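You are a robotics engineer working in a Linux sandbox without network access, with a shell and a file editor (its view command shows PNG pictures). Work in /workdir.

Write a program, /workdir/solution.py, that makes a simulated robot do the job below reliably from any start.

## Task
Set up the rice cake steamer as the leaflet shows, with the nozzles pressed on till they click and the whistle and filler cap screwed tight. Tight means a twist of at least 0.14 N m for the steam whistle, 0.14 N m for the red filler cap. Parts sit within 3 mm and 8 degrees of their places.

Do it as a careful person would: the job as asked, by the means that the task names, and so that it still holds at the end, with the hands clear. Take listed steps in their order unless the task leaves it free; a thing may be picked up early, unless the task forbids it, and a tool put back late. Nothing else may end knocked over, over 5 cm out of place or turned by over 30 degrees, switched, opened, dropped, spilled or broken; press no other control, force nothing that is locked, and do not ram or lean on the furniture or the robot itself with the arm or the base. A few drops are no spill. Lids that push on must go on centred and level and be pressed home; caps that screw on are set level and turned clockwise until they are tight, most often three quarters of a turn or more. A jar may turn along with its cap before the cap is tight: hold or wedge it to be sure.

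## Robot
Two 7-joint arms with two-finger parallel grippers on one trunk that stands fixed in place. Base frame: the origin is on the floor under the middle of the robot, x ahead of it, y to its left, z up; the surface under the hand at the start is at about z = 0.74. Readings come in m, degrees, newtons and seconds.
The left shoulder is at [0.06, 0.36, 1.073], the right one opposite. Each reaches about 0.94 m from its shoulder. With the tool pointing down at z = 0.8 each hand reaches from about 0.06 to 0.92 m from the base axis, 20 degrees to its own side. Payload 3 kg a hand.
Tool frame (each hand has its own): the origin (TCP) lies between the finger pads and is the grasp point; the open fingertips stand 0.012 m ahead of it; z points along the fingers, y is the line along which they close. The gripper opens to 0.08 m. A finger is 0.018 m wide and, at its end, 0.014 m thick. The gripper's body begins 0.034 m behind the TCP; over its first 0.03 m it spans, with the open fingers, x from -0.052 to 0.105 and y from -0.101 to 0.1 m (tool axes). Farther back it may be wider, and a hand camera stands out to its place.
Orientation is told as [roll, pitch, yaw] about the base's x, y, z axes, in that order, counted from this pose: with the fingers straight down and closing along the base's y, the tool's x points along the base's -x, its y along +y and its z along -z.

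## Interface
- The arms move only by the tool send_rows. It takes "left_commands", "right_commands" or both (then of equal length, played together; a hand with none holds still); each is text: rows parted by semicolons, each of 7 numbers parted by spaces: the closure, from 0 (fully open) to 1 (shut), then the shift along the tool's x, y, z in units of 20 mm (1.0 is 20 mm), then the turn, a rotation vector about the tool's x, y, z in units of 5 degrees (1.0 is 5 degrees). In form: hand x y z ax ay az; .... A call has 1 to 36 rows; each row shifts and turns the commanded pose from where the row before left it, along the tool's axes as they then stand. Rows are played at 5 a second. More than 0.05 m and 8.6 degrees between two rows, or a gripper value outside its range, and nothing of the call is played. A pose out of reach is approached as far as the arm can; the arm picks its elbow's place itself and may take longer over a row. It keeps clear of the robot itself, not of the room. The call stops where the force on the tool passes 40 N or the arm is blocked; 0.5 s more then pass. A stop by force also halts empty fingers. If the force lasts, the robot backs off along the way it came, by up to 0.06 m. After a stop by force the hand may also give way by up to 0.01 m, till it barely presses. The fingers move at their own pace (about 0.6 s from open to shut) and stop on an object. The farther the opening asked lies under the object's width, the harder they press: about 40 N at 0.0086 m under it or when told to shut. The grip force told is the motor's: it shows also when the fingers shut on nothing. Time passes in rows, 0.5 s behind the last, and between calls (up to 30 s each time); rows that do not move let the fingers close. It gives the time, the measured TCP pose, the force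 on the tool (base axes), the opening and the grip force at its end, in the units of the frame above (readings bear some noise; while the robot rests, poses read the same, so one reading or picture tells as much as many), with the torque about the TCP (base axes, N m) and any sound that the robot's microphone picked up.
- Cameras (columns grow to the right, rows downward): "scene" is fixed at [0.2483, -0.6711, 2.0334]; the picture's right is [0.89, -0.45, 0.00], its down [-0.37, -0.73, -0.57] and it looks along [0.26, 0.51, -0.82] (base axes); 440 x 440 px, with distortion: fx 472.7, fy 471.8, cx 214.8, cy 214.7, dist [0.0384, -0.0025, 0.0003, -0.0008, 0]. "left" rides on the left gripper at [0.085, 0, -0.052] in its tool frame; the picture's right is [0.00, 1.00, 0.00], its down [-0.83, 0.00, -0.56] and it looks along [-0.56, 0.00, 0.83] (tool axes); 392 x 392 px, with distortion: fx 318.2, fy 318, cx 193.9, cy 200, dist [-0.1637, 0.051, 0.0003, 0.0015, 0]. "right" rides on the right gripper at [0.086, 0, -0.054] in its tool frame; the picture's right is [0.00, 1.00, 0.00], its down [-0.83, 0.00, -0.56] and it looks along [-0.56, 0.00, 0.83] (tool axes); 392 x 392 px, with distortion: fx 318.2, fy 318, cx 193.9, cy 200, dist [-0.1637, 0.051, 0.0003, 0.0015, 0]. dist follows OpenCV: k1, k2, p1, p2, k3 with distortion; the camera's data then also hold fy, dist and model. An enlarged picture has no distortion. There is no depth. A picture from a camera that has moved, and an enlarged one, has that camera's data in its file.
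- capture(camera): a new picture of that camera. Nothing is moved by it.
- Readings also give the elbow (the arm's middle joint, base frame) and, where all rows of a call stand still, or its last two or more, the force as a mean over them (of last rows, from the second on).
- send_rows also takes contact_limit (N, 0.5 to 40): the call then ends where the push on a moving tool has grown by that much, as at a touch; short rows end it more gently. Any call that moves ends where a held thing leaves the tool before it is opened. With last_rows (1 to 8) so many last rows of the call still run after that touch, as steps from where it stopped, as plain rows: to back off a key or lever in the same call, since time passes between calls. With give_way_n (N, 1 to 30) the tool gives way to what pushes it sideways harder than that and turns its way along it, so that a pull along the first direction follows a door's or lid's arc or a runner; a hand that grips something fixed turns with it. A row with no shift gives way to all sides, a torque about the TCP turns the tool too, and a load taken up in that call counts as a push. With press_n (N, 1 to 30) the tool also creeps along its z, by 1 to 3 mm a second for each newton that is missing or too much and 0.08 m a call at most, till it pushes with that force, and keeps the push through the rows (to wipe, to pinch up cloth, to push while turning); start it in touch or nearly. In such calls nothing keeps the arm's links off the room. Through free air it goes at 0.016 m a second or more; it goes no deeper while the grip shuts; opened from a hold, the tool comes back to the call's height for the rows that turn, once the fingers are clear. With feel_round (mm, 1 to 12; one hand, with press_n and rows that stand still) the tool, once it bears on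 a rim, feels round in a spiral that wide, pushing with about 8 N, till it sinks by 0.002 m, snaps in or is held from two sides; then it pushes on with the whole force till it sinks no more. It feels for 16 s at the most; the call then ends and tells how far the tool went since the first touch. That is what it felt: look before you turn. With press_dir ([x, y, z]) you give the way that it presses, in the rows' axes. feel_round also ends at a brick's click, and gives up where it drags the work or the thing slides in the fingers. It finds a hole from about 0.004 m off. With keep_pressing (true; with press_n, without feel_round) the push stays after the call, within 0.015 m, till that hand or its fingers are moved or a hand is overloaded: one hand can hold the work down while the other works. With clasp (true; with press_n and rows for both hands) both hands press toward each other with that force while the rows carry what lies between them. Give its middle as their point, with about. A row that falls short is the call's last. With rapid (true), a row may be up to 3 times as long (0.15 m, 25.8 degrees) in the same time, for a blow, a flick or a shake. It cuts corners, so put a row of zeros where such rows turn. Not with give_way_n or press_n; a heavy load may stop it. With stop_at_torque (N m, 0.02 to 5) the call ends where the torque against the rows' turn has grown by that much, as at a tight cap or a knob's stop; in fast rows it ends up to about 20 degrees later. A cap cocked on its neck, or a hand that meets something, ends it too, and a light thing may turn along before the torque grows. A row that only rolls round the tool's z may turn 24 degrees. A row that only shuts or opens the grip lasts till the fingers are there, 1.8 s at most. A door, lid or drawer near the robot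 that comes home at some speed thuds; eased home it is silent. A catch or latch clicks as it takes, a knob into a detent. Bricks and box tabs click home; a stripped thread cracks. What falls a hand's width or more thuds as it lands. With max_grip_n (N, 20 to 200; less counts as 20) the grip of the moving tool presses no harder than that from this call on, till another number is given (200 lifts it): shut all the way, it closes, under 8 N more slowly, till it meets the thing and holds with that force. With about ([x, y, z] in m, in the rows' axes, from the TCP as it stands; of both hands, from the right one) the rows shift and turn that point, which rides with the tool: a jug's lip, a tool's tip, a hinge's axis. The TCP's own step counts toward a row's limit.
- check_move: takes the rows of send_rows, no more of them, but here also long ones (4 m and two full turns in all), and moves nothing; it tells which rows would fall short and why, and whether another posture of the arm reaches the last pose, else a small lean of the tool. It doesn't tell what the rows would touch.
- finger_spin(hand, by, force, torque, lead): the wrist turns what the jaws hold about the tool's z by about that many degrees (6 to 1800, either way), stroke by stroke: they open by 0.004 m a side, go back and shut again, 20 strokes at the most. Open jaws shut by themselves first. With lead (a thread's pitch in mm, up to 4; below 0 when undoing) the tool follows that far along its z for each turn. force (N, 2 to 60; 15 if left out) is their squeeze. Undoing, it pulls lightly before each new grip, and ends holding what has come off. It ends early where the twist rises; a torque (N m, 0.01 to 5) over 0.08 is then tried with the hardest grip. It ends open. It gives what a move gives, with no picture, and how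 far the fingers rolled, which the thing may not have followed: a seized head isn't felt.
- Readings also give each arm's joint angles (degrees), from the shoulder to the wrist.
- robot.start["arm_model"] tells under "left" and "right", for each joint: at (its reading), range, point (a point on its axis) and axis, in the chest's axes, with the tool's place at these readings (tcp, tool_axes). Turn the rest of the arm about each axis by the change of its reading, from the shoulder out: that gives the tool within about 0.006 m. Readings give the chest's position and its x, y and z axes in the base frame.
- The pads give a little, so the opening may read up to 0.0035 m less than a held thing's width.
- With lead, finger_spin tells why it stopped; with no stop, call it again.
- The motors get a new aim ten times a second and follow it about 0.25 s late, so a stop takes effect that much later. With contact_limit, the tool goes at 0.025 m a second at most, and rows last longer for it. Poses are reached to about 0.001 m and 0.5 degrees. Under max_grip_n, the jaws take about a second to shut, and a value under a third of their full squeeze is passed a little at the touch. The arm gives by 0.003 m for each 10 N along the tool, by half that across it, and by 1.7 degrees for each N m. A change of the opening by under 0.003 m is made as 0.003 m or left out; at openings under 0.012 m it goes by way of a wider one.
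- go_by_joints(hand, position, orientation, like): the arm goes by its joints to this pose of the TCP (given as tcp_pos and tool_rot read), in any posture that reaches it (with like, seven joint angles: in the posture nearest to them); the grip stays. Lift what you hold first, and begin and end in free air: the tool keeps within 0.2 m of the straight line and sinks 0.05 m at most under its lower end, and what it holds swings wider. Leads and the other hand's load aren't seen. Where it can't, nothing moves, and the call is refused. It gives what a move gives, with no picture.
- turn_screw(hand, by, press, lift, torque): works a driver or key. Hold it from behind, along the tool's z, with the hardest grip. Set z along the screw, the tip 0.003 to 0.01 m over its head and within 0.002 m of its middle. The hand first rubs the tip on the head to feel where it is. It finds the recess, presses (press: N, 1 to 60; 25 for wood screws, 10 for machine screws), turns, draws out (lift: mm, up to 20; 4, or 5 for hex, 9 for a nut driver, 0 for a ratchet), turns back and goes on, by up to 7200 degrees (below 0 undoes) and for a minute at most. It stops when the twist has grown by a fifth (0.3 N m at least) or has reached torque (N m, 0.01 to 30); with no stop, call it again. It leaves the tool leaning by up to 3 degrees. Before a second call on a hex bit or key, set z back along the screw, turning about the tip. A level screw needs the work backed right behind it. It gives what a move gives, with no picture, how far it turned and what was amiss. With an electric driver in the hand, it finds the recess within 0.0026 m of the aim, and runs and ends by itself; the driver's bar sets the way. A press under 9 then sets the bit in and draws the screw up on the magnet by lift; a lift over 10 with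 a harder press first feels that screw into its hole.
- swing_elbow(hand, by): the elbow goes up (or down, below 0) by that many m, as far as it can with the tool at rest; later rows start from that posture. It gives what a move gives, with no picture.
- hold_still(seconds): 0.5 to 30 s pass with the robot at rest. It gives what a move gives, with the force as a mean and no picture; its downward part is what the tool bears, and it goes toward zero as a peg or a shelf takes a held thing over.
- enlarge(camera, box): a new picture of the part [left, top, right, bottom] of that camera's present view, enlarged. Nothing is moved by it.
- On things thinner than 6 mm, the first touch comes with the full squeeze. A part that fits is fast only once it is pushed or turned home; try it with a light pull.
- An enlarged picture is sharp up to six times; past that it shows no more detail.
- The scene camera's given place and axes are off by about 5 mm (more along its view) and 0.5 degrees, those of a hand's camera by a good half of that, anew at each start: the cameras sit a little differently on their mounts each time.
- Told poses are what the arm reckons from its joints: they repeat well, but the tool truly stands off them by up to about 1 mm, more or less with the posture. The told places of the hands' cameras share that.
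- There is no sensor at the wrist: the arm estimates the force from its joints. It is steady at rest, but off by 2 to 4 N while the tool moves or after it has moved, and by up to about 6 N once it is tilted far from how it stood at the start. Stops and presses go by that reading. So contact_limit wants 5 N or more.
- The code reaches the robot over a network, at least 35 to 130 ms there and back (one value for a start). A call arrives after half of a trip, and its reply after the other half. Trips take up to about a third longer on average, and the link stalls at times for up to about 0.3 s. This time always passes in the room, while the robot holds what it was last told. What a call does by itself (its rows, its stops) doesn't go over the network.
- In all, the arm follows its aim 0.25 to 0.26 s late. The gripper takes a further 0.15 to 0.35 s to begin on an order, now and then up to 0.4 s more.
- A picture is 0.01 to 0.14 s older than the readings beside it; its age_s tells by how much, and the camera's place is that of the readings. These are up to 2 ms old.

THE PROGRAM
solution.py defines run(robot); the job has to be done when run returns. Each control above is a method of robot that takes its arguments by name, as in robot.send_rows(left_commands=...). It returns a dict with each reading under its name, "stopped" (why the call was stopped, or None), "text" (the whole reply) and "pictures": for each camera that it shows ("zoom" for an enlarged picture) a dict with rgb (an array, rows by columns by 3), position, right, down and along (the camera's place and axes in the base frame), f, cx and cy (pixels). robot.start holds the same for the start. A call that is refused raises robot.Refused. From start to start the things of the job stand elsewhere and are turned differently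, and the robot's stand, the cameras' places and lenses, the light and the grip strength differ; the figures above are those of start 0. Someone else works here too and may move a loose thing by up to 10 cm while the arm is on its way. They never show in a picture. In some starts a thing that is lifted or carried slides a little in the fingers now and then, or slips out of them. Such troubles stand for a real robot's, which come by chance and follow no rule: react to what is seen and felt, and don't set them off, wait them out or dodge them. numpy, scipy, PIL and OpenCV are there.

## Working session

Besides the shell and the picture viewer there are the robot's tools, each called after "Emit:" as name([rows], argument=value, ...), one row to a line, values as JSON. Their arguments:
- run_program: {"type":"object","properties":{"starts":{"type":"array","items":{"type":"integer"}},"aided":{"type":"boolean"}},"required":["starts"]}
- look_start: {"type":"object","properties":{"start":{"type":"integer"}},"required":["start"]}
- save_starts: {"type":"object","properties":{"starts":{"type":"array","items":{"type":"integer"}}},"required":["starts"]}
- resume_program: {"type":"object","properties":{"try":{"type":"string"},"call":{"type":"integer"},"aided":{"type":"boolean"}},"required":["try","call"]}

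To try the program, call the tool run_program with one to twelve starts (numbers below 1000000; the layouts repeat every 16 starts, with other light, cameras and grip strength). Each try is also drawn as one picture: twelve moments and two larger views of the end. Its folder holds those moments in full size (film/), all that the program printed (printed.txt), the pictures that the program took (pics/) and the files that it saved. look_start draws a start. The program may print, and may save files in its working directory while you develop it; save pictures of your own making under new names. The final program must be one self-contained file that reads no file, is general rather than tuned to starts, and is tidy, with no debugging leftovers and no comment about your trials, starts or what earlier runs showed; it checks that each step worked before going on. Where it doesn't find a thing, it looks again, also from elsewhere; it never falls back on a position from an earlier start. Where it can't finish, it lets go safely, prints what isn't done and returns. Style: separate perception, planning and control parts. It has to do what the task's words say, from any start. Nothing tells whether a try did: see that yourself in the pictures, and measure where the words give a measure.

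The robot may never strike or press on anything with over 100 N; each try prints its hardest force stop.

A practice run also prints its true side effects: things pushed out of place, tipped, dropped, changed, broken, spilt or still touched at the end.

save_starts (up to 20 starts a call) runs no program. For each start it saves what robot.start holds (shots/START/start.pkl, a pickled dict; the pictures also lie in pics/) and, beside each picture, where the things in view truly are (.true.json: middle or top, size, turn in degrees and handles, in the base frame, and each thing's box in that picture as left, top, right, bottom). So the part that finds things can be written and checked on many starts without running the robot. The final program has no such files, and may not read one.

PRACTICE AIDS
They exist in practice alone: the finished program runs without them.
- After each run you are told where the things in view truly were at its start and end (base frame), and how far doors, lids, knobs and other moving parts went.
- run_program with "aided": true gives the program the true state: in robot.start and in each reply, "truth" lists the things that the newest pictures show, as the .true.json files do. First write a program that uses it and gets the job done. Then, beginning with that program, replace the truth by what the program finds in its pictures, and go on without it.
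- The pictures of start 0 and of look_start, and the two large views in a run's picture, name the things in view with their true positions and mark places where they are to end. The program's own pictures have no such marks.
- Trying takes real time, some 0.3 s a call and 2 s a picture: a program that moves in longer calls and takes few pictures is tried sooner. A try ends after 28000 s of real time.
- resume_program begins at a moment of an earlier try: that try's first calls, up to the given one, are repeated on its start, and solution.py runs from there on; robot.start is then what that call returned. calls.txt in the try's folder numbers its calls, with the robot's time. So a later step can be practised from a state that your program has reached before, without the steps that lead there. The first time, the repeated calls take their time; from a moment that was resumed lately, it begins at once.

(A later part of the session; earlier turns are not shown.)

Emit:
run_program(starts=[151,152,153,154,155,156,157])

```text
start 151: the program ran to its end; ended at 1196 s after 761 calls; force stops 0; side effects: none; picture: runs/057_start151/film.png
truly, at the start (base frame, m): steamer boiler middle [0.637, 0.097, 0.782], turned -87.0 degrees; steamer lid middle [0.816, 0.493, 0.76], turned -164.0 degrees; cake strainer middle [0.802, 0.09, 0.748], turned 72.0 degrees; bamboo mould middle [0.742, -0.127, 0.776], turned 166.0 degrees; cake strainer middle [0.476, -0.284, 0.748], turned 153.0 degrees; bamboo mould middle [0.399, 0.009, 0.776], turned 178.0 degrees; cake strainer middle [0.75, -0.058, 0.748], turned 129.0 degrees; bamboo mould middle [0.473, -0.033, 0.776], turned 96.0 degrees; cake strainer middle [0.622, -0.414, 0.748], turned 67.0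 degrees; bamboo mould middle [0.553, -0.347, 0.776], turned 87.0 degrees; cake pusher middle [0.673, -0.351, 0.803], turned -89.0 degrees; steam nozzle middle [0.519, 0.154, 0.749], turned -78.0 degrees; steam nozzle middle [0.51, 0.606, 0.749], turned 103.0 degrees; steam nozzle middle [0.511, 0.342, 0.749], turned 54.0 degrees; steam nozzle middle [0.689, 0.305, 0.749], turned -94.0 degrees; steam whistle middle [0.498, 0.081, 0.75], turned 120.0 degrees
truly, at the end (base frame, m): steamer boiler middle [0.636, 0.096, 0.782], turned -87.0 degrees; steamer lid middle [0.637, 0.097, 0.837], turned -87.0 degrees; cake strainer middle [0.609, 0.005, 0.848], turned 120.0 degrees; bamboo mould middle [0.606, 0.066, 0.868], turned -180.0 degrees; bamboo mould middle [0.603, 0.126, 0.868], turned 154.0 degrees; bamboo mould middle [0.6, 0.186, 0.868], turned -40.0 degrees; bamboo mould middle [0.611, 0.006, 0.868], turned 146.0 degrees; cake pusher middle [0.68, -0.009, 0.887], turned -33.0 degrees; steam nozzle middle [0.61, 0.006, 0.837], turned 16.0 degrees; steam nozzle middle [0.603, 0.125, 0.837], turned 107.0 degrees; steam nozzle middle [0.607, 0.065, 0.837], turned 96.0 degrees; steam nozzle middle [0.599, 0.185, 0.837], turned -59.0 degrees; steam whistle middle [0.674, 0.044, 0.858], turned -80.0 degrees; red filler cap middle [0.664, 0.189, 0.835], turned 156.0 degrees
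Trouble with the filler cap: the filler cap is not where it was.
The steamer is set up.

start 152: the program ran to its end; ended at 1102 s after 824 calls; force stops 1, the hardest at 40 N; side effects: none; picture: runs/057_start152/film.png
truly, at the start (base frame, m): steamer boiler middle [0.634, 0.158, 0.782], turned -88.0 degrees; steamer lid middle [0.683, 0.53, 0.76], turned -91.0 degrees; cake strainer middle [0.711, -0.273, 0.748], turned -47.0 degrees; bamboo mould middle [0.539, -0.037, 0.776], turned -29.0 degrees; cake strainer middle [0.858, -0.097, 0.748], turned -141.0 degrees; bamboo mould middle [0.795, 0.155, 0.776], turned -23.0 degrees; cake strainer middle [0.639, -0.313, 0.748], turned 159.0 degrees; bamboo mould middle [0.528, -0.182, 0.776], turned -164.0 degrees; cake strainer middle [0.807, -0.108, 0.748], turned 27.0 degrees; bamboo mould middle [0.434, -0.234, 0.776], turned -78.0 degrees; cake pusher middle [0.663, -0.243, 0.803], turned -93.0 degrees; steam nozzle middle [0.507, 0.062, 0.749], turned -100.0 degrees; steam nozzle middle [0.548, 0.391, 0.749], turned 127.0 degrees; steam nozzle middle [0.518, 0.135, 0.749], turned 69.0 degrees; steam nozzle middle [0.404, 0.216, 0.749], turned 82.0 degrees; steam whistle middle [0.765, -0.107, 0.75], turned 72.0 degrees
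truly, at the end (base frame, m): steamer boiler middle [0.634, 0.158, 0.782], turned -88.0 degrees; steamer lid middle [0.635, 0.159, 0.837], turned -88.0 degrees; bamboo mould middle [0.6, 0.248, 0.868], turned 55.0 degrees; cake strainer middle [0.607, 0.069, 0.848], turned -79.0 degrees; bamboo mould middle [0.604, 0.128, 0.868], turned -109.0 degrees; bamboo mould middle [0.602, 0.188, 0.868], turned -152.0 degrees; cake strainer middle [0.6, 0.248, 0.848], turned 89.0 degrees; bamboo mould middle [0.607, 0.069, 0.868], turned -76.0 degrees; cake pusher middle [0.676, 0.053, 0.887], turned 77.0 degrees; steam nozzle middle [0.604, 0.128, 0.838], turned -43.0 degrees; steam nozzle middle [0.6, 0.248, 0.837], turned 66.0 degrees; steam nozzle middle [0.607, 0.068, 0.837], turned 165.0 degrees; steam nozzle middle [0.602, 0.188, 0.837], turned 130.0 degrees; steam whistle middle [0.671, 0.106, 0.858], turned -123.0 degrees; red filler cap middle [0.665, 0.251, 0.835], turned -61.0 degrees
Trouble with the whistle: the right arm did not get through (stopped in row 4 (right hand): the held thing left the tool; the commanded pose is now the measured one).
Trouble with the mould: the mould is not where it was.
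The steamer is set up.

start 153: the program ran to its end; ended at 1012 s after 734 calls; force stops 1, the hardest at 40 N; side effects: none; picture: runs/057_start153/film.png
truly, at the start (base frame, m): steamer boiler middle [0.556, 0.111, 0.782], turned -175.0 degrees; steamer lid middle [0.738, 0.423, 0.76], turned 76.0 degrees; cake strainer middle [0.587, -0.452, 0.748], turned 12.0 degrees; bamboo mould middle [0.519, -0.339, 0.776], turned 168.0 degrees; cake strainer middle [0.602, -0.166, 0.748], turned -77.0 degrees; bamboo mould middle [0.844, -0.397, 0.776], turned -7.0 degrees; cake strainer middle [0.771, -0.244, 0.748], turned -40.0 degrees; bamboo mould middle [0.339, -0.121, 0.776], turned 39.0 degrees; cake strainer middle [0.683, -0.426, 0.748], turned -165.0 degrees; bamboo mould middle [0.817, -0.314, 0.776], turned -108.0 degrees; cake pusher middle [0.665, -0.36, 0.803], turned -101.0 degrees; steam nozzle middle [0.589, 0.346, 0.749], turned 135.0 degrees; steam nozzle middle [0.432, 0.44, 0.749], turned -51.0 degrees; steam nozzle middle [0.515, 0.341, 0.749], turned 5.0 degrees; steam whistle middle [0.482, -0.06, 0.75], turned 48.0 degrees; red filler cap middle [0.758, -0.08, 0.747], turned 166.0 degrees
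truly, at the end (base frame, m): steamer boiler middle [0.556, 0.112, 0.782], turned -175.0 degrees; steamer lid middle [0.556, 0.111, 0.837], turned -175.0 degrees; bamboo mould middle [0.523, 0.14, 0.868], turned 80.0 degrees; bamboo mould middle [0.464, 0.136, 0.868], turned -106.0 degrees; bamboo mould middle [0.643, 0.15, 0.868], turned 91.0 degrees; bamboo mould middle [0.583, 0.145, 0.868], turned -71.0 degrees; cake pusher middle [0.451, 0.066, 0.887], turned -101.0 degrees; steam nozzle middle [0.643, 0.151, 0.837], turned 139.0 degrees; steam nozzle middle [0.464, 0.136, 0.837], turned -133.0 degrees; steam nozzle middle [0.523, 0.141, 0.838], turned -92.0 degrees; steam nozzle middle [0.583, 0.146, 0.837], turned -6.0 degrees; steam whistle middle [0.504, 0.073, 0.858], turned -25.0 degrees; red filler cap middle [0.648, 0.086, 0.835], turned -148.0 degrees
Trouble with the filler cap: the filler cap is not where it was.
The steamer is set up.

start 154: the program ran to its end; ended at 1145 s after 762 calls; force stops 0; side effects: none; picture: runs/057_start154/film.png
truly, at the start (base frame, m): steamer boiler middle [0.66, 0.002, 0.782], turned -90.0 degrees; steamer lid middle [0.818, 0.38, 0.76], turned 50.0 degrees; bamboo mould middle [0.799, -0.161, 0.776], turned -36.0 degrees; cake strainer middle [0.613, -0.515, 0.748], turned 62.0 degrees; bamboo mould middle [0.48, -0.197, 0.776], turned -18.0 degrees; cake strainer middle [0.616, -0.206, 0.748], turned -143.0 degrees; bamboo mould middle [0.809, -0.341, 0.776], turned 0.0 degrees; cake strainer middle [0.801, -0.41, 0.748], turned 155.0 degrees; bamboo mould middle [0.456, -0.102, 0.776], turned -12.0 degrees; cake pusher middle [0.708, -0.403, 0.803], turned -89.0 degrees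; steam nozzle middle [0.793, 0.095, 0.749], turned -108.0 degrees; steam nozzle middle [0.598, 0.277, 0.749], turned 38.0 degrees; steam nozzle middle [0.561, 0.394, 0.749], turned -27.0 degrees; steam whistle middle [0.878, -0.275, 0.75], turned 51.0 degrees; red filler cap middle [0.434, -0.4, 0.747], turned 173.0 degrees; strainer block middle [0.707, -0.303, 0.752], turned -89.0 degrees
truly, at the end (base frame, m): steamer boiler middle [0.66, 0.002, 0.782], turned -90.0 degrees; steamer lid middle [0.661, 0.003, 0.837], turned 90.0 degrees; bamboo mould middle [0.692, 0.093, 0.868], turned 64.0 degrees; bamboo mould middle [0.694, 0.032, 0.868], turned 16.0 degrees; bamboo mould middle [0.692, -0.086, 0.868], turned 80.0 degrees; bamboo mould middle [0.692, -0.026, 0.868], turned -117.0 degrees; cake pusher middle [0.625, 0.112, 0.887], turned 120.0 degrees; steam nozzle middle [0.692, 0.093, 0.837], turned -129.0 degrees; steam nozzle middle [0.693, -0.027, 0.837], turned -82.0 degrees; steam nozzle middle [0.693, 0.033, 0.837], turned -133.0 degrees; steam nozzle middle [0.693, -0.087, 0.837], turned 94.0 degrees; steam whistle middle [0.627, 0.058, 0.858], turned -135.0 degrees; red filler cap middle [0.628, -0.087, 0.835], turned 158.0 degrees
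Trouble with the strainer: the strainer is not where it was.
The steamer is set up.

start 155: the program ran to its end; ended at 1203 s after 795 calls; force stops 0; side effects: none; picture: runs/057_start155/film.png
truly, at the start (base frame, m): steamer boiler middle [0.669, 0.195, 0.782], turned 178.0 degrees; steamer lid middle [0.764, 0.484, 0.76], turned 54.0 degrees; cake strainer middle [0.798, -0.231, 0.763], turned 54.0 degrees; bamboo mould middle [0.563, 0.034, 0.776], turned 8.0 degrees; cake strainer middle [0.582, -0.382, 0.748], turned -16.0 degrees; bamboo mould middle [0.522, -0.234, 0.776], turned 141.0 degrees; cake strainer middle [0.554, -0.047, 0.748], turned 52.0 degrees; bamboo mould middle [0.77, -0.316, 0.776], turned 40.0 degrees; cake strainer middle [0.746, -0.175, 0.748], turned 82.0 degrees; bamboo mould middle [0.885, -0.253, 0.776], turned 39.0 degrees; cake pusher middle [0.664, -0.297, 0.803], turned -79.0 degrees; steam nozzle middle [0.458, -0.006, 0.749], turned -139.0 degrees; steam nozzle middle [0.471, 0.072, 0.749], turned 121.0 degrees; steam nozzle middle [0.579, 0.326, 0.749], turned 170.0 degrees; steam nozzle middle [0.365, 0.169, 0.749], turned 29.0 degrees; steam whistle middle [0.65, 0.037, 0.75], turned 91.0 degrees
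truly, at the end (base frame, m): steamer boiler middle [0.668, 0.195, 0.782], turned 178.0 degrees; steamer lid middle [0.669, 0.195, 0.837], turned 178.0 degrees; bamboo mould middle [0.761, 0.224, 0.868], turned -124.0 degrees; bamboo mould middle [0.701, 0.226, 0.868], turned -146.0 degrees; bamboo mould middle [0.641, 0.228, 0.868], turned 67.0 degrees; bamboo mould middle [0.581, 0.23, 0.868], turned 70.0 degrees; cake pusher middle [0.56, 0.163, 0.887], turned 132.0 degrees; steam nozzle middle [0.7, 0.226, 0.837], turned -30.0 degrees; steam nozzle middle [0.58, 0.23, 0.837], turned -134.0 degrees; steam whistle middle [0.613, 0.163, 0.858], turned -136.0 degrees; red filler cap middle [0.758, 0.158, 0.835], turned -84.0 degrees
Trouble with the whistle: the hand met something over the whistle.
The steamer is set up.

start 156: the program ran to its end; ended at 1200 s after 751 calls; force stops 0; side effects: none; picture: runs/057_start156/film.png
truly, at the start (base frame, m): steamer boiler middle [0.606, 0.113, 0.782], turned -92.0 degrees; steamer lid middle [0.85, 0.439, 0.76], turned 170.0 degrees; cake strainer middle [0.538, -0.161, 0.748], turned -35.0 degrees; bamboo mould middle [0.483, 0.005, 0.776], turned 17.0 degrees; cake strainer middle [0.896, -0.221, 0.748], turned 136.0 degrees; bamboo mould middle [0.818, -0.34, 0.776], turned 174.0 degrees; cake strainer middle [0.726, -0.247, 0.753], turned -141.0 degrees; cake strainer middle [0.796, -0.257, 0.748], turned 155.0 degrees; bamboo mould middle [0.746, -0.365, 0.776], turned -23.0 degrees; cake pusher middle [0.667, -0.302, 0.803], turned -93.0 degrees; steam nozzle middle [0.632, 0.356, 0.749], turned 62.0 degrees; steam nozzle middle [0.448, 0.161, 0.749], turned -68.0 degrees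; steam nozzle middle [0.485, 0.534, 0.749], turned 162.0 degrees; steam nozzle middle [0.44, 0.239, 0.749], turned 51.0 degrees; steam whistle middle [0.743, -0.041, 0.75], turned 81.0 degrees; red filler cap middle [0.916, -0.254, 0.747], turned 173.0 degrees
truly, at the end (base frame, m): steamer boiler middle [0.606, 0.113, 0.782], turned -92.0 degrees; steamer lid middle [0.607, 0.113, 0.837], turned 88.0 degrees; bamboo mould middle [0.638, 0.082, 0.868], turned -29.0 degrees; bamboo mould middle [0.639, 0.142, 0.868], turned -173.0 degrees; bamboo mould middle [0.642, 0.202, 0.868], turned 42.0 degrees; bamboo mould middle [0.636, 0.022, 0.868], turned 157.0 degrees; cake pusher middle [0.575, 0.221, 0.887], turned 72.0 degrees; steam nozzle middle [0.636, 0.022, 0.837], turned -14.0 degrees; steam nozzle middle [0.638, 0.082, 0.837], turned 94.0 degrees; steam nozzle middle [0.641, 0.202, 0.837], turned 116.0 degrees; steam nozzle middle [0.64, 0.142, 0.837], turned -146.0 degrees; steam whistle middle [0.574, 0.169, 0.858], turned 155.0 degrees; red filler cap middle [0.571, 0.024, 0.835], turned -113.0 degrees
The steamer is set up.

start 157: the program ran to its end; ended at 1035 s after 660 calls; force stops 0; side effects: none; picture: runs/057_start157/film.png
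truly, at the start (base frame, m): steamer boiler middle [0.622, -0.014, 0.782], turned -5.0 degrees; steamer lid middle [0.858, 0.341, 0.76], turned -177.0 degrees; cake strainer middle [0.883, -0.369, 0.748], turned 112.0 degrees; bamboo mould middle [0.576, -0.235, 0.776], turned -126.0 degrees; cake strainer middle [0.928, -0.301, 0.748], turned 167.0 degrees; bamboo mould middle [0.776, -0.417, 0.776], turned 173.0 degrees; cake strainer middle [0.522, -0.335, 0.748], turned 119.0 degrees; bamboo mould middle [0.584, -0.428, 0.776], turned -5.0 degrees; cake strainer middle [0.78, -0.487, 0.748], turned 165.0 degrees; bamboo mould middle [0.538, -0.535, 0.776], turned 144.0 degrees; cake pusher middle [0.687, -0.422, 0.803], turned -94.0 degrees; steam nozzle middle [0.628, 0.43, 0.749], turned 87.0 degrees; steam nozzle middle [0.568, 0.185, 0.749], turned -84.0 degrees; steam nozzle middle [0.711, 0.461, 0.749], turned 24.0 degrees; steam nozzle middle [0.527, 0.42, 0.749], turned -63.0 degrees; steam whistle middle [0.856, -0.217, 0.75], turned -99.0 degrees
truly, at the end (base frame, m): steamer boiler middle [0.622, -0.014, 0.782], turned -5.0 degrees; steamer lid middle [0.622, -0.014, 0.837], turned 175.0 degrees; cake strainer middle [0.535, 0.027, 0.848], turned 94.0 degrees; bamboo mould middle [0.713, 0.01, 0.868], turned -55.0 degrees; cake pusher middle [0.511, -0.041, 0.887], turned 164.0 degrees; steam nozzle middle [0.715, 0.01, 0.837], turned 96.0 degrees; steam nozzle middle [0.595, 0.021, 0.837], turned -79.0 degrees; steam whistle middle [0.564, -0.043, 0.858], turned -64.0 degrees; red filler cap middle [0.709, -0.055, 0.835], turned -5.0 degrees
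The steamer is set up.
```

```bash
cd /workdir; cat endq.py; python3 endq.py 056
```

```text
"""endq.py RUN: the final overhead look (4 tiles before the last 5 close views) of untraced runs -> tmp/a.png"""
import sys,glob,re,cv2,json,numpy as np
ims=[]; S=480
for d in sorted(glob.glob('/workdir/runs/%s_start*'%sys.argv[1])):
    ns=sorted(int(re.findall(r'(\d+)_zoom',f)[0]) for f in glob.glob(d+'/pics/*_zoom.png'))
    i=len(ns)-9
    t=[cv2.resize(cv2.imread(d+'/pics/%03d_zoom.png'%n),(400,400)) for n in ns[i:i+4]]; im=np.hstack([np.vstack(t[:2]),np.vstack(t[2:])])
    im=cv2.resize(im,(S,S),interpolation=cv2.INTER_AREA); cv2.putText(im,d.split('/')[-1],(4,16),0,.6,(255,255,255),1); ims.append(im)
ims+=[np.zeros_like(ims[0])]*(-len(ims)%4)
cv2.imwrite('/workdir/tmp/a.png',np.vstack([np.hstack(ims[i:i+4]) for i in range(0,len(ims),4)]))
```

```bash
cd /workdir; python3 endq.py '05[67]'; ls runs/057_start157/pics | tail -22; python3 -c "
import cv2; print(cv2.imread('tmp/a.png').shape)"
```

```text
685_zoom.json
685_zoom.png
692_zoom.json
692_zoom.png
696_zoom.json
696_zoom.png
697_zoom.json
697_zoom.png
698_zoom.json
698_zoom.png
699_zoom.json
699_zoom.png
700_zoom.json
700_zoom.png
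701_zoom.json
701_zoom.png
702_zoom.json
702_zoom.png
703_zoom.json
703_zoom.png
704_zoom.json
704_zoom.png
(1440, 1920, 3)
```

View /workdir/tmp/a.png

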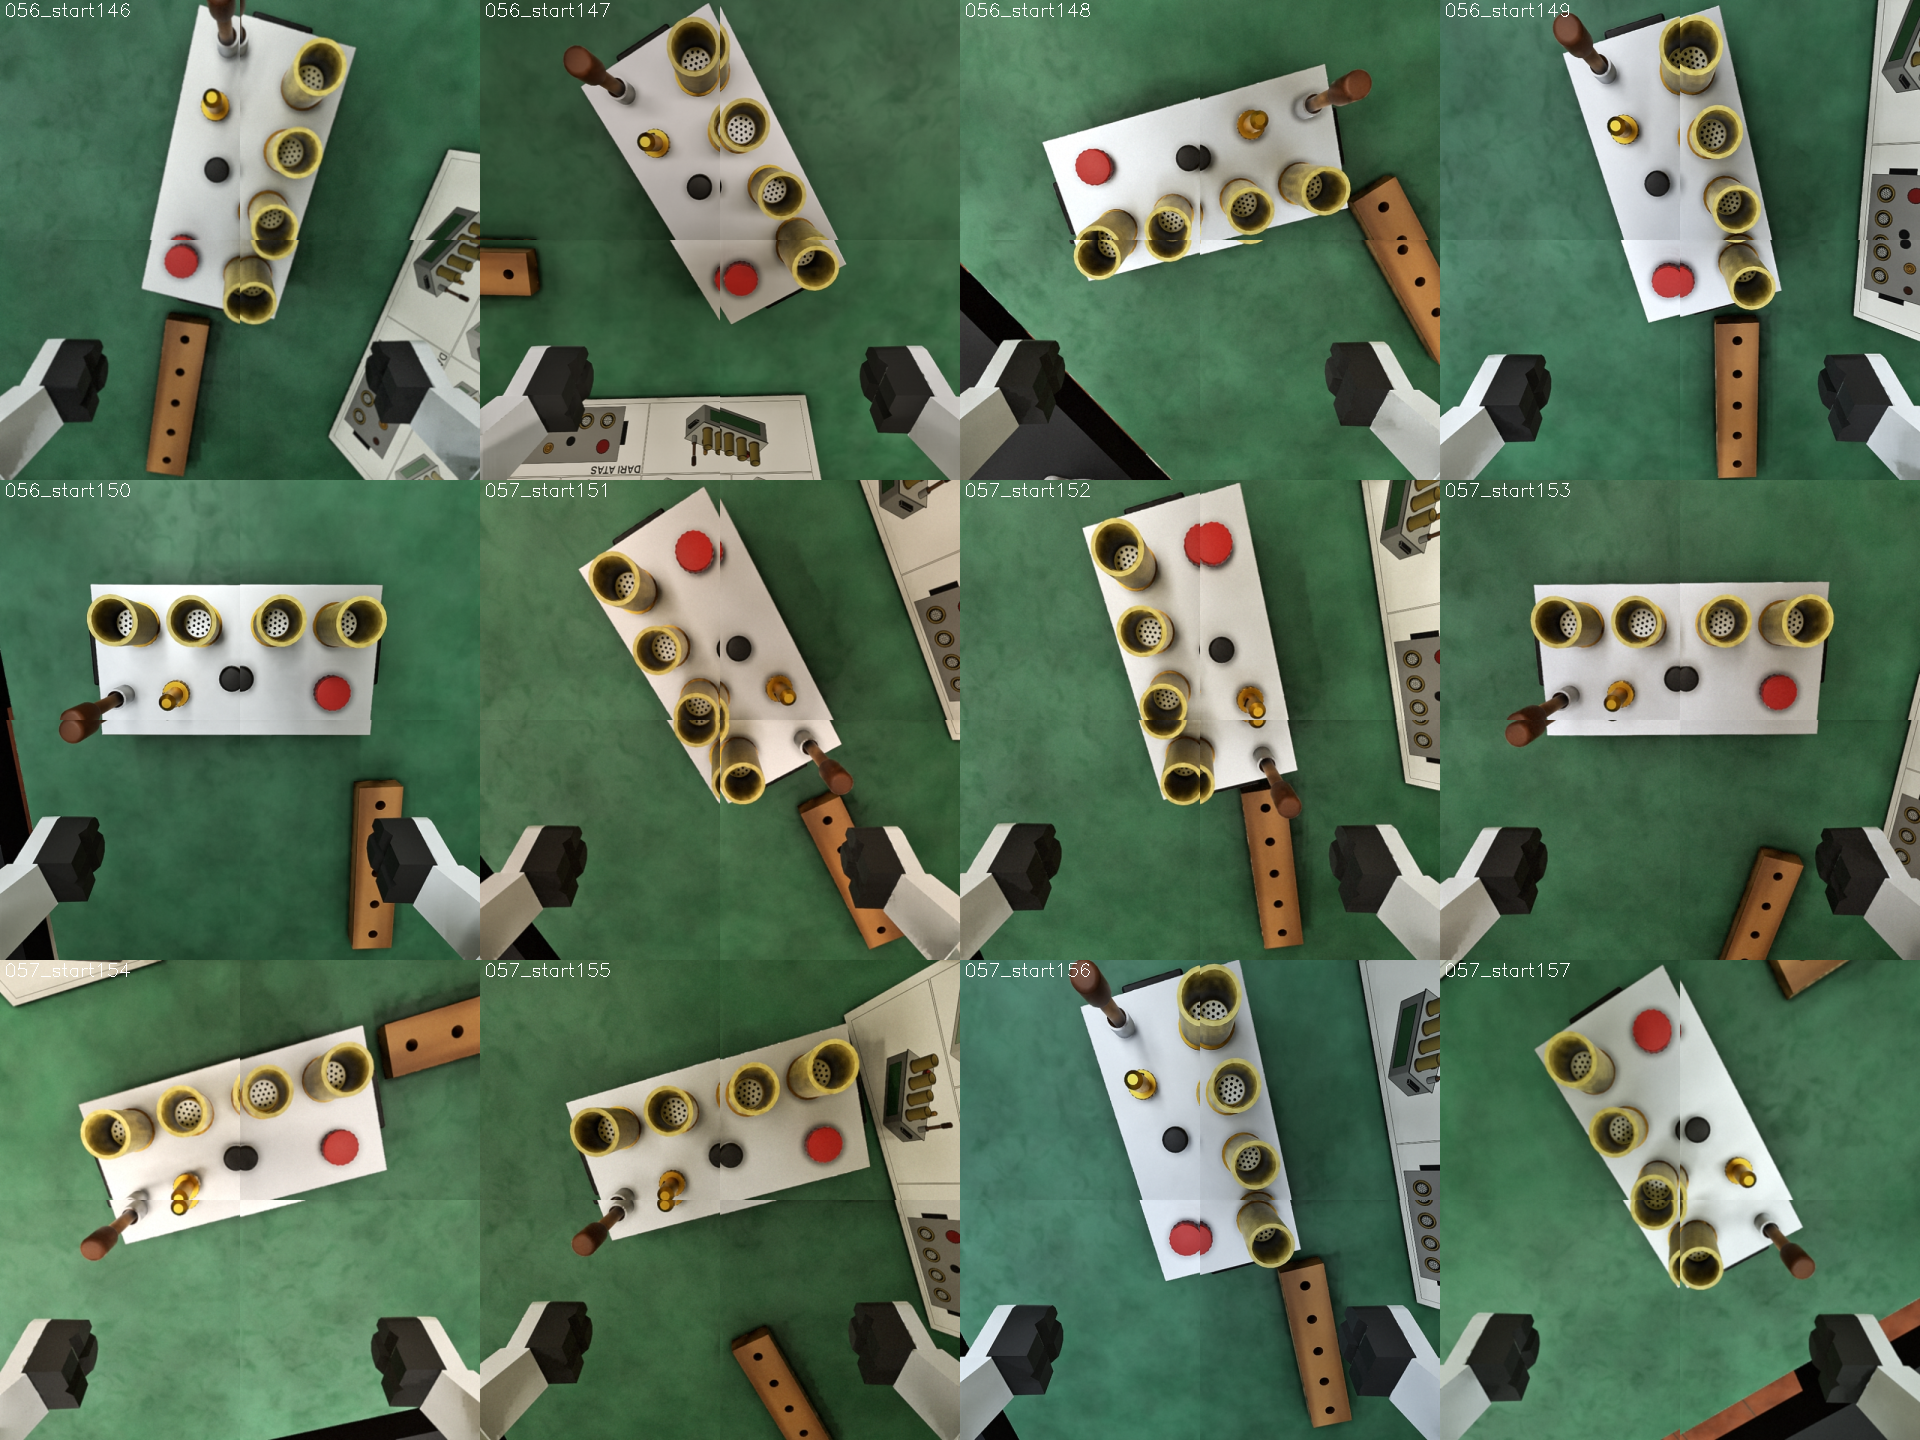

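```bash
cd /workdir; head -12 runs/057_start152/calls.txt | cut -c1-250; for d in runs/05[67]_start*; do echo "== $d"; grep -iE "force on|left the tool|blocked|thud|crack|40 N" $d/calls.txt | cut -c1-260; done; cmp solution.py runs/057_start157/solution.py && cmp solution.py runs/056_start146/solution.py && echo same
```

```text
1 3.5 s send_rows
2 4.7 s go_by_joints
3 5.5 s send_rows
4 8.6 s send_rows
5 9.6 s go_by_joints
6 10.4 s send_rows
7 12.5 s send_rows
8 13.5 s send_rows
9 13.5 s enlarge
10 13.6 s enlarge
11 13.9 s enlarge
12 13.9 s enlarge
== runs/056_start146
== runs/056_start147
== runs/056_start148
== runs/056_start149
== runs/056_start150
== runs/057_start151
== runs/057_start152
== runs/057_start153
== runs/057_start154
== runs/057_start155
== runs/057_start156
== runs/057_start157
same
```

```bash
cd /workdir; cat src/55_work.py src/60_job.py
```

```text
class Worker:
    """What the two arms can do with things. One works while the other waits, and the scene is kept up to date."""
    TIGHT = 0.17        # N m; a fifth more than is asked, as the torque reading is noisy
    PRESS = 30          # N; more than any nozzle takes to click
    HEADROOM = 0.1      # more than the height of any loose thing

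    def __init__(self, robot):
        self.arms = {side: Arm(robot, side) for side in PARKED}
        self.scene = Scene()
        self.planner = Planner({side: arm.chain for side, arm in self.arms.items()}, self.scene)
        self.arm = self.arms['left']            # the one that works
        self.held, self.grasp = None, None
        self.source = None                      # the pose from which the held thing was taken
        self.venture = np.eye(4)                # the tool's pose at the grasp or the goal that was last made for
        self.turned = collections.Counter()     # how far each part on a thread has been screwed down

    # Getting about

    def move(self, pose):
        """Takes the working hand over all things to the pose, with room for what it holds to swing between the pads.

        As loose things may have been moved unseen, it feels its way down once it is among them.
        """
        arm, points = self.arm, hand_points(round(self.arm.width, 3))
        if self.scene.table is None:
            return arm.go(pose)
        if self.held:
            load = transform(self.grasp.hold, self.held.kind.shape.surface(6 * MM))
            points = np.vstack([points, *(transform(turn(Y, swing), load) for swing in (-35, 0, 35))])
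        depth = max(TABLE_Z + self.HEADROOM - transform(pose, points)[:, 2].min(), 0)
        step = 0.03 if self.held else 0.045
        arm.travel(route(arm.chain, self.planner.relief(self.held), arm.aim, shift(z=depth) @ pose, points, step))
        if depth and not arm.feel(pose, limit=10):
            raise Trouble(f'the {arm.side} hand met something on its way down')

    def park(self):
        self.move(PARKED[self.arm.side])
        self.arm.straighten()

    def use(self, side):
        if side != self.arm.side and length(self.arm.aim[:3, 3] - PARKED[self.arm.side][:3, 3]) > 0.01:
            self.park()
        self.arm = self.arms[side]

    # Looking

    def survey(self, thorough):
        """Finds all things anew. If thorough, or if some do not show, it looks again from other places."""
        views = []
        for side in sorted(self.arms, key=lambda side: side != self.arm.side):
            self.use(side)
            self.park()
        for lookouts in LOOKOUTS, OTHER_LOOKOUTS:
            for side, arm in self.arms.items():
                arm.opening = FULL_OPENING
                for lookout in lookouts[side]:
                    arm.go(lookout, 0.045)
                    if arm.mount is NOMINAL_MOUNT:
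                        arm.calibrate()
                    views.append(arm.look_around())
                arm.go(PARKED[side], 0.045)
                arm.straighten()
            self.scene.survey(views)
            if self.scene.mounted and not self.review():
                self.scene.survey(views)
            if not (thorough or self.scene.missing()):
                return

    def look_from(self, side, pose):
        self.use(side)
        self.move(pose)
        self.arm.straighten()
        return self.arm.look_around()

    def overlook_steamer(self):
        scene, lid = self.scene, self.scene.the(LID)
        side, pose = self.planner.over_steamer()
        self.arms[side].opening = FULL_OPENING
        fit = locate_lid(scene.levelled(lid.pose), self.look_from(side, pose), bodies(scene.things, lid))
        if fit.support < 0.5:
            raise Trouble('the lid is not where it was')
        scene.note_lid(fit.pose)

    def review(self):
        """Looks from above at the seats on which parts may sit loosely. Tells whether they are as it was noted."""
        scene, noted = self.scene, set(self.scene.mounted)
        self.overlook_steamer()
        for step in STEPS[1:]:
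            kind, seat = step
            if not scene.ready(*step) or scene.covered(*step) or scene.done(step) and kind.fixing != 'set':
                continue
            expected = Thing(kind, shift(z=kind.travel * MM) @ scene.place(*step))
            view, others = self.arm.look_at(expected.body), bodies(scene.steamer(), scene.mounted.get(step))
            if Trace(*expected.body, view, others).share > 0.5:
                thing = scene.mounted.pop(step, expected)
                if is_seated(expected, view, others):
                    scene.mount(thing, seat, kind.fixing == 'set')
        self.park()
        return noted == set(scene.mounted)

    def make_for(self, grasp):
        """Readies the hand for a grasp, which may have no room for fingers that are wider open than it needs."""
        self.use(grasp.side)
        self.venture = grasp.tool
        self.arm.opening = min(self.arm.opening, grasp.opening)

    def inspect(self, transfer, wary):
        """Brings the places of a thing and its neighbours up to date. If wary, any change counts as a trouble."""
        self.make_for(transfer.grasp)
        gone = self.scene.refresh(self.look_from(transfer.grasp.side, self.planner.vantage(transfer.grasp)))
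        if gone and wary:
            raise Trouble(f'the {gone[0].kind.name} is not where it was')

    def in_sight(self, thing, view):
        """Whether enough of the thing should show in the view to tell where it is."""
        return len(Trace(*thing.body, view, bodies(self.scene.things, thing)).points) >= 30

    def sight(self, thing, views, search=4 * MM):
        """Brings a thing's place up to date from close views."""
        fit = locate(thing, views, bodies(self.scene.things, thing), search)
        if fit.support < 0.5 or fit.count < 20:
            raise Trouble(f'the {thing.kind.name} is not where it was')
        return fit.pose

    def sight_boiler(self, transfer):
        """Measures the boiler's place with the hand posed as it will be with the lid, which then hides it."""
        boiler, side = self.scene.the(BOILER), transfer.grasp.side
        tool = transfer.goals[0] @ inverse(transfer.grasp.hold)
        views = [self.look_from(side, shift(*along * boiler.pose[:2, 0], 0.07) @ tool) for along in (0.09, 0, -0.09)]
        boiler.pose = self.sight(boiler, views, 8 * MM)

    def look_at_held(self, *also):
        """Measures how the thing lies in the hand. Gives the view, which takes in the other bodies, too."""
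        arm, thing = self.arm, self.held
        if abs(arm.width - self.grasp.width + MM) > 4 * MM:
            raise Trouble(f'the {thing.kind.name} has slipped in the fingers')
        thing.pose = arm.pose @ self.grasp.hold
        view = arm.look_around() if thing.kind is LID else arm.look_at(thing.body, *also)
        fit = locate_held(thing, view, arm.pose, bodies(self.scene.things, thing))
        if fit.support < 0.45:
            raise Trouble(f'the {thing.kind.name} lies askew in the fingers')
        thing.pose, self.grasp = fit.pose, replace(self.grasp, hold=inverse(arm.pose) @ fit.pose)
        return view

    # Taking and setting down

    def reach_round(self, thing, grasp):
        """Brings the open fingers round the thing, keeping an eye on it."""
        self.make_for(grasp)
        arm, point = self.arm, transform(inverse(thing.pose), grasp.tool[:3, 3])

        def tool():
            return shift(*transform(thing.pose, point)[:2] - grasp.tool[:2, 3]) @ grasp.tool

        self.move(shift(z=0.06) @ grasp.tool)
        arm.set_jaws(grasp.opening)
        above, planned_axis = arm.look_at(thing.body), thing.pose[:3, 2]
        thing.pose = self.sight(thing, [above], 8 * MM)
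        if is_reversed(thing, above):
            thing.pose = thing.flipped
        if angle_between(thing.pose[:3, 2], planned_axis) > 15:
            raise Replan(f'the {thing.kind.name} does not lie as was thought')
        arrived = arm.feel(shift(z=0.04) @ tool()) and arm.feel(tool())
        if not arrived and arm.pose[2, 3] > grasp.tool[2, 3] + 3 * MM:
            raise Trouble(f'the hand met something over the {thing.kind.name}')
        close = arm.look_at(thing.body)
        if self.in_sight(thing, close):
            self.sight(thing, [close])
            thing.pose = self.sight(thing, [above, close])
            arm.feel(tool())

    def take(self, thing, grasp):
        self.reach_round(thing, grasp)
        self.arm.shut()
        if abs(self.arm.width - grasp.width + MM) > 4 * MM:
            raise Trouble(f'the fingers did not shut on the {thing.kind.name} as they should')

    def pick_up(self, transfer):
        """Lifts the thing a little. If it slides to the pads' edges, which then close further, it is put back."""
        arm, thing = self.arms[transfer.grasp.side], transfer.thing
        self.take(thing, transfer.grasp)
        self.held, self.grasp, self.source, width = thing, transfer.grasp, thing.pose, arm.width
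        arm.go(shift(z=0.03) @ arm.aim, 0.01)
        if 1.5 * MM < width - arm.width < width / 2:
            arm.feel(shift(z=-0.03) @ arm.aim, limit=6)
            self.let_go()
            self.planner.shunned.append(self.venture)
            raise Replan(f'the {thing.kind.name} has slid to the fingertips')
        self.look_at_held()

    def let_go(self):
        """Opens the fingers and draws them off upward."""
        arm = self.arm
        if arm.opening < arm.width - 2 * MM:
            arm.set_jaws(arm.width + PLAY + MM)
        self.held = None
        arm.go(shift(z=0.06) @ arm.aim, 0.02)

    def put_away(self):
        """Gets rid of the held thing. The lid needs so much room that it goes back to where it lay, if it lay flat."""
        flat = tilt_of(self.source) < 3 and self.source[2, 3] < TABLE_Z + 4 * MM
        self.set_down([self.source] if flat and self.held.kind is LID else [])

    def set_down(self, goals=()):
        """Sets the held thing on the table: in one of these poses if it can, else at a free place."""
        arm, thing = self.arm, self.held
        transfer = self.planner.laying_down(thing, self.grasp, goals)
        if not transfer.thing:
            raise Trouble(f'there is no place to set the {thing.kind.name} down')
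        goal = transfer.goals[0]
        self.venture = goal @ inverse(self.grasp.hold)
        self.move(shift(z=0.025) @ self.venture)
        with contextlib.suppress(Trouble):
            self.look_at_held()
        arm.feel(shift(z=0.015) @ goal @ inverse(self.grasp.hold))
        arm.feel(shift(z=-0.01) @ goal @ inverse(self.grasp.hold), limit=6)
        thing.pose = come_to_rest(thing.kind, goal)
        self.let_go()

    def pluck(self, transfer):
        """Takes a part to a free place in a rough pinch, in which it may turn."""
        arm, thing = self.arms[transfer.grasp.side], transfer.thing
        self.reach_round(thing, transfer.grasp)
        arm.shut()
        if arm.width < 5 * MM:
            raise Trouble(f'the fingers have missed the {thing.kind.name}')
        self.held, self.grasp, self.source = thing, replace(transfer.grasp, width=arm.width + MM), thing.pose
        arm.go(shift(z=0.03) @ arm.aim, 0.01)
        self.set_down(transfer.goals)

    def rake(self, transfer):
        """Draws a far part nearer with the tip of the leaning pusher, puts that back and looks where the part is."""
        arm, goal = self.arms[transfer.grasp.side], transfer.goals[0]
        self.pick_up(transfer)
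        self.venture = goal @ inverse(self.grasp.hold)
        self.move(shift(z=0.02) @ self.venture)
        self.look_at_held()
        arm.feel(goal @ inverse(self.grasp.hold), limit=6)
        arm.feel(shift(*self.planner.RAKE * unit(goal[:2, 2])) @ arm.aim, limit=6)
        self.set_down([self.source])
        self.survey(thorough=False)

    def slide(self, transfer):
        """Slides the steamer over the table by the lid's knob."""
        scene, lid, noted = self.scene, transfer.thing, transfer.thing.pose
        try:
            self.take(lid, transfer.grasp)
        finally:
            seen, lid.pose = lid.pose, noted
        before = self.arm.pose
        self.arm.go(shift(*(transfer.goals[0] - noted)[:3, 3]) @ self.arm.aim, 3 * MM)
        way = np.r_[(self.arm.pose - before)[:2, 3], 0]
        scene.move(lid, shift(*way) @ seen)
        scene.slid += way
        self.let_go()

    # Mounting

    def aim_at(self, seat):
        """Holds the part over its seat. Gives the part's pose on the seat, as it is seen from there."""
        thing, kind, scene = self.held, self.held.kind, self.scene
        bearer = scene.bearer(kind, seat)
        for _ in range(3):
            hold, transfer = self.grasp.hold, self.planner.mounting(thing, self.grasp, seat)
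            if transfer.cost == np.inf:
                break
            goal = transfer.goals[0]
            self.venture = goal @ inverse(hold)
            self.move(self.planner.hover(thing, self.grasp, self.venture))
            view = self.look_at_held((kind.shape, goal))
            if length(difference(self.grasp.hold, hold)[3:]) < np.radians(3):
                hidden = kind is LID or not self.in_sight(bearer, view)
                return goal if hidden else self.sight(bearer, [view], 6 * MM) @ inverse(bearer.pose) @ goal
        raise Trouble(f'the {kind.name} cannot be set in as it is held')

    def insert(self, goal):
        """Lowers the held part till it bears. Tells whether it has gone into its place, not onto the rim of that.

        A part that may have caught there counts as in, since it would lift the lid if it were drawn back.
        """
        arm, kind = self.arm, self.held.kind
        home = goal @ inverse(self.grasp.hold)

        def height():
            return (arm.pose - home)[2, 3] / MM

        arm.go(shift(z=(kind.sinks + 25) * MM) @ home, 0.01)
        for level, limit, step in (kind.sinks + 12, 8, 5), (kind.sinks + 4, 8, 5), (-6, 6, 3):
            if not arm.feel(shift(z=level * MM) @ home, limit, step * MM):
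                break
        if kind.travel + 2.5 < height() < kind.sinks + 6:
            arm.press(9, 3)
        if kind.enters < height() < kind.sinks + 6:
            arm.press(9, feel_round=4)
        return -5 < height() < (kind.sinks if kind.fixing == 'screw' else kind.enters) or self.clicked()

    def press_home(self, home):
        """Presses the held nozzle on. Tells whether it clicked, or else stays down with the tool at that height."""
        for options in {}, {'feel_round': 3}:
            if not self.clicked():
                self.arm.press(self.PRESS, 2, **options)
        return self.clicked() or self.arm.pose[2, 3] < home + 1.5 * MM

    def clicked(self):
        return any('snap' in sound or 'click' in sound for sound in self.arm.heard)

    def mount(self, seat):
        """Sets the held part on its seat, and looks whether it has stayed there."""
        arm, thing, kind = self.arm, self.held, self.held.kind
        for _ in range(1 if kind is LID else 3):
            goal = self.aim_at(seat)
            arm.heard.clear()
            if self.insert(goal):
                break
            self.planner.shunned.append(self.venture)
            arm.go(shift(z=0.03) @ arm.aim, 0.01)
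        else:
            raise Trouble(f'the {kind.name} does not go into its place')
        home = goal @ inverse(self.grasp.hold)
        fast = kind.fixing == 'set' or kind.fixing == 'press' and self.press_home(home[2, 3])
        thing.pose = shift(*(arm.pose - home)[:2, 3], 0 if fast else kind.travel * MM) @ goal
        self.let_go()
        if kind is LID:
            return self.check_lid(thing, seat)
        if not self.clicked():
            self.check_seat(thing)
        self.scene.mount(thing, seat, fast)

    def check_lid(self, lid, seat):
        """Notes the lid as mounted if it shows on the boiler, down in it or riding on its rim."""
        fit = locate_lid(lid.pose, self.arm.look_around(), bodies(self.scene.things, lid))
        if fit.support < 0.5 or length((fit.pose - self.scene.place(LID, seat))[:2, 3]) > 6 * MM:
            raise Trouble('the lid does not sit where it should')
        self.scene.mount(lid, seat, False)
        self.scene.note_lid(fit.pose)

    def settle_lid(self):
        """Brings a lid that has come up onto the boiler's rim back down, and looks what still sits on it."""
        lid, transfer = self.scene.the(LID), self.planner.settling()
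        if transfer.thing:
            self.slide(transfer)
            lid.pose = self.scene.levelled(lid.pose)
            self.survey(thorough=False)
        if lid not in self.scene.fast:
            raise Trouble('the lid rides on the rim of the boiler')

    def check_seat(self, thing):
        if not is_seated(thing, self.arm.look_at(thing.body), bodies(self.scene.things, thing)):
            raise Trouble(f'the {thing.kind.name} does not sit where it should')

    def fasten(self, thing, seat):
        """Presses or screws on a part that sits loosely on its seat, and looks where that has left the steamer."""
        kind, scene, travel = thing.kind, self.scene, thing.kind.travel * MM
        thing.pose = shift(z=travel) @ scene.place(kind, seat)
        grasp = self.planner.grasp_in_place(kind, thing.pose, self.planner.relief(thing))
        if not grasp:
            raise Trouble(f'no hand can get at the {kind.name} on its seat')
        self.reach_round(thing, grasp)
        self.arm.heard.clear()
        if kind.fixing == 'press':
            self.arm.shut()
        fast = self.press_home(grasp.tool[2, 3] - travel) if kind.fixing == 'press' else self.screw_tight(thing)
        self.let_go()
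        if not fast:
            raise Trouble(f'the {kind.name} has not gone fast')
        scene.move(scene.the(LID), self.sight(scene.the(LID), [self.arm.look_around()], 8 * MM))
        thing.pose = scene.place(kind, seat)
        self.check_seat(thing)
        scene.mount(thing, seat, fast)

    def screw_tight(self, thing):
        """Runs the part between the open fingers down its thread. Tells whether it then bears the twist asked.

        A part that jams before half of its way is cocked, and is backed off again.
        """
        arm, kind = self.arm, thing.kind
        start = shift(*(thing.pose - arm.aim)[:2, 3]) @ arm.aim
        arm.feel(start)
        for _ in range(6):
            rolled, stiff = arm.spin(1440, force=15, torque=0.2, lead=kind.pitch)
            self.turned[thing] += rolled
            cocked = stiff and self.turned[thing] < 180 * kind.travel / kind.pitch
            if cocked:
                arm.spin(-self.turned.pop(thing) - 120, force=40, lead=-kind.pitch)
            arm.feel(shift(*start[:3, 3] - arm.aim[:3, 3] - 3 * MM * Z * (not cocked)) @ arm.aim)
            if stiff and not cocked and self.twist_borne(kind) > self.TIGHT:
                return True
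        return False

    def twist_borne(self, kind):
        """The torque (N m) that the part bears, in a grip that slips before it could strip the thread."""
        arm = self.arm
        idle = np.mean(arm.twist(4))
        arm.shut(0.85 / (kind.grips[0][1] * MM))
        torque = np.mean(arm.twist(12, enough=idle + 0.28)[-5:]) - idle
        arm.set_jaws(arm.width + PLAY + MM)
        return torque
# ======================================================================================================
# The job
# ======================================================================================================

class Job:
    """Goes through the leaflet's steps. After a trouble it frees the hands, takes stock and tries again."""
    TROUBLES_A_STEP, TROUBLES_IN_ALL = 6, 24
    TRANSFERS_A_TRY = 8

    def __init__(self, robot):
        self.worker = Worker(robot)
        self.scene, self.planner = self.worker.scene, self.worker.planner
        self.troubles = {step: [] for step in STEPS}
        self.failures = (Trouble, robot.Refused)
        self.wary = False       # whether things may have been moved unseen since the last survey

    def next_step(self):
        """The first open step that has not been given up and whose part has something to go onto."""
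        return next((step for step in STEPS if not self.scene.done(step) and self.scene.ready(*step)
                     and len(self.troubles[step]) < self.TROUBLES_A_STEP), None)

    def choose(self, kind, seat):
        """The next transfer, planned on a close look at the thing that it takes."""
        if not self.scene.loose(kind):
            raise Trouble(f'no {kind.name} is to be seen')
        inspected = []
        while True:
            choices = [thing for thing in inspected if thing.kind is kind], self.scene.loose(kind)
            transfers = (self.planner.next_transfer(things, seat) for things in choices if things)
            transfer = next((transfer for transfer in transfers if transfer.thing), None)
            if not transfer:
                raise Trouble(f'no hand can get at the {kind.name}')
            if transfer.thing in inspected:
                return transfer
            self.worker.inspect(transfer, self.wary)
            inspected.append(transfer.thing)

    def carry_out(self, transfer, seat):
        worker = self.worker
        if transfer.ending == 'slide':
            worker.slide(transfer)
        elif transfer.ending == 'pluck':
            worker.pluck(transfer)
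        elif transfer.ending == 'rake':
            worker.rake(transfer)
        elif transfer.ending == 'set down':
            worker.pick_up(transfer)
            worker.set_down()
        else:
            if transfer.thing.kind is LID:
                worker.sight_boiler(transfer)
            worker.pick_up(transfer)
            worker.mount(seat)

    def bring(self, kind, seat):
        for _ in range(self.TRANSFERS_A_TRY):
            transfer = self.choose(kind, seat)
            self.wary = True
            with contextlib.suppress(Replan):
                self.carry_out(transfer, seat)
            if (kind, seat) in self.scene.mounted:
                return
        raise Trouble(f'the {kind.name} cannot be taken so that it goes in')

    def do(self, kind, seat):
        if any(big in self.scene.missing() for big in BIG_THINGS):
            raise Trouble('the steamer and what stands by it are not all to be seen')
        if (kind, seat) not in self.scene.mounted:
            self.bring(kind, seat)
        if self.scene.done((kind, seat)):
            return
        if kind is LID:
            self.worker.settle_lid()
        else:
            self.worker.fasten(self.scene.mounted[kind, seat], seat)

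    def free_hands(self):
        worker = self.worker
        for get_rid in worker.put_away, worker.set_down, worker.set_down:
            try:
                if worker.held and worker.arm.width > 3 * MM:
                    get_rid()
            except self.failures:
                self.planner.shunned.append(worker.venture)
        try:
            worker.let_go()
        except self.failures:
            worker.arm.straighten()

    def take_stock(self, thorough=False):
        self.wary = False
        for _ in range(3):
            try:
                return self.worker.survey(thorough)
            except self.failures:
                self.free_hands()

    def run(self):
        self.take_stock()
        while (step := self.next_step()) and sum(map(len, self.troubles.values())) < self.TROUBLES_IN_ALL:
            try:
                self.do(*step)
                while (transfer := self.planner.sliding_back()).thing:
                    self.worker.slide(transfer)
                if not self.next_step() and not self.worker.review():
                    raise Trouble('not all parts are as they were left')
            except self.failures as trouble:
                print(f'Trouble with the {step[0].name}: {trouble}.')
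                self.troubles[step].append(trouble)
                self.planner.shunned.append(self.worker.venture)
                self.free_hands()
                self.take_stock(thorough=len(self.troubles[step]) % 2 == 0)

    def report(self):
        undone = [step for step in STEPS if not self.scene.done(step)]
        for kind, seat in undone:
            number = f' {kind.seats.index(seat) + 1}' if len(kind.seats) > 1 else ''
            print(f'Not done: {kind.name}{number} ({(self.troubles[kind, seat] or ["it was not got to"])[-1]}).')
        if length(self.scene.slid) > self.planner.LEEWAY:
            print('Not done: sliding the steamer back to its place.')
        elif not undone:
            print('The steamer is set up.')


def run(robot):
    job = Job(robot)
    job.run()
    job.report()
```

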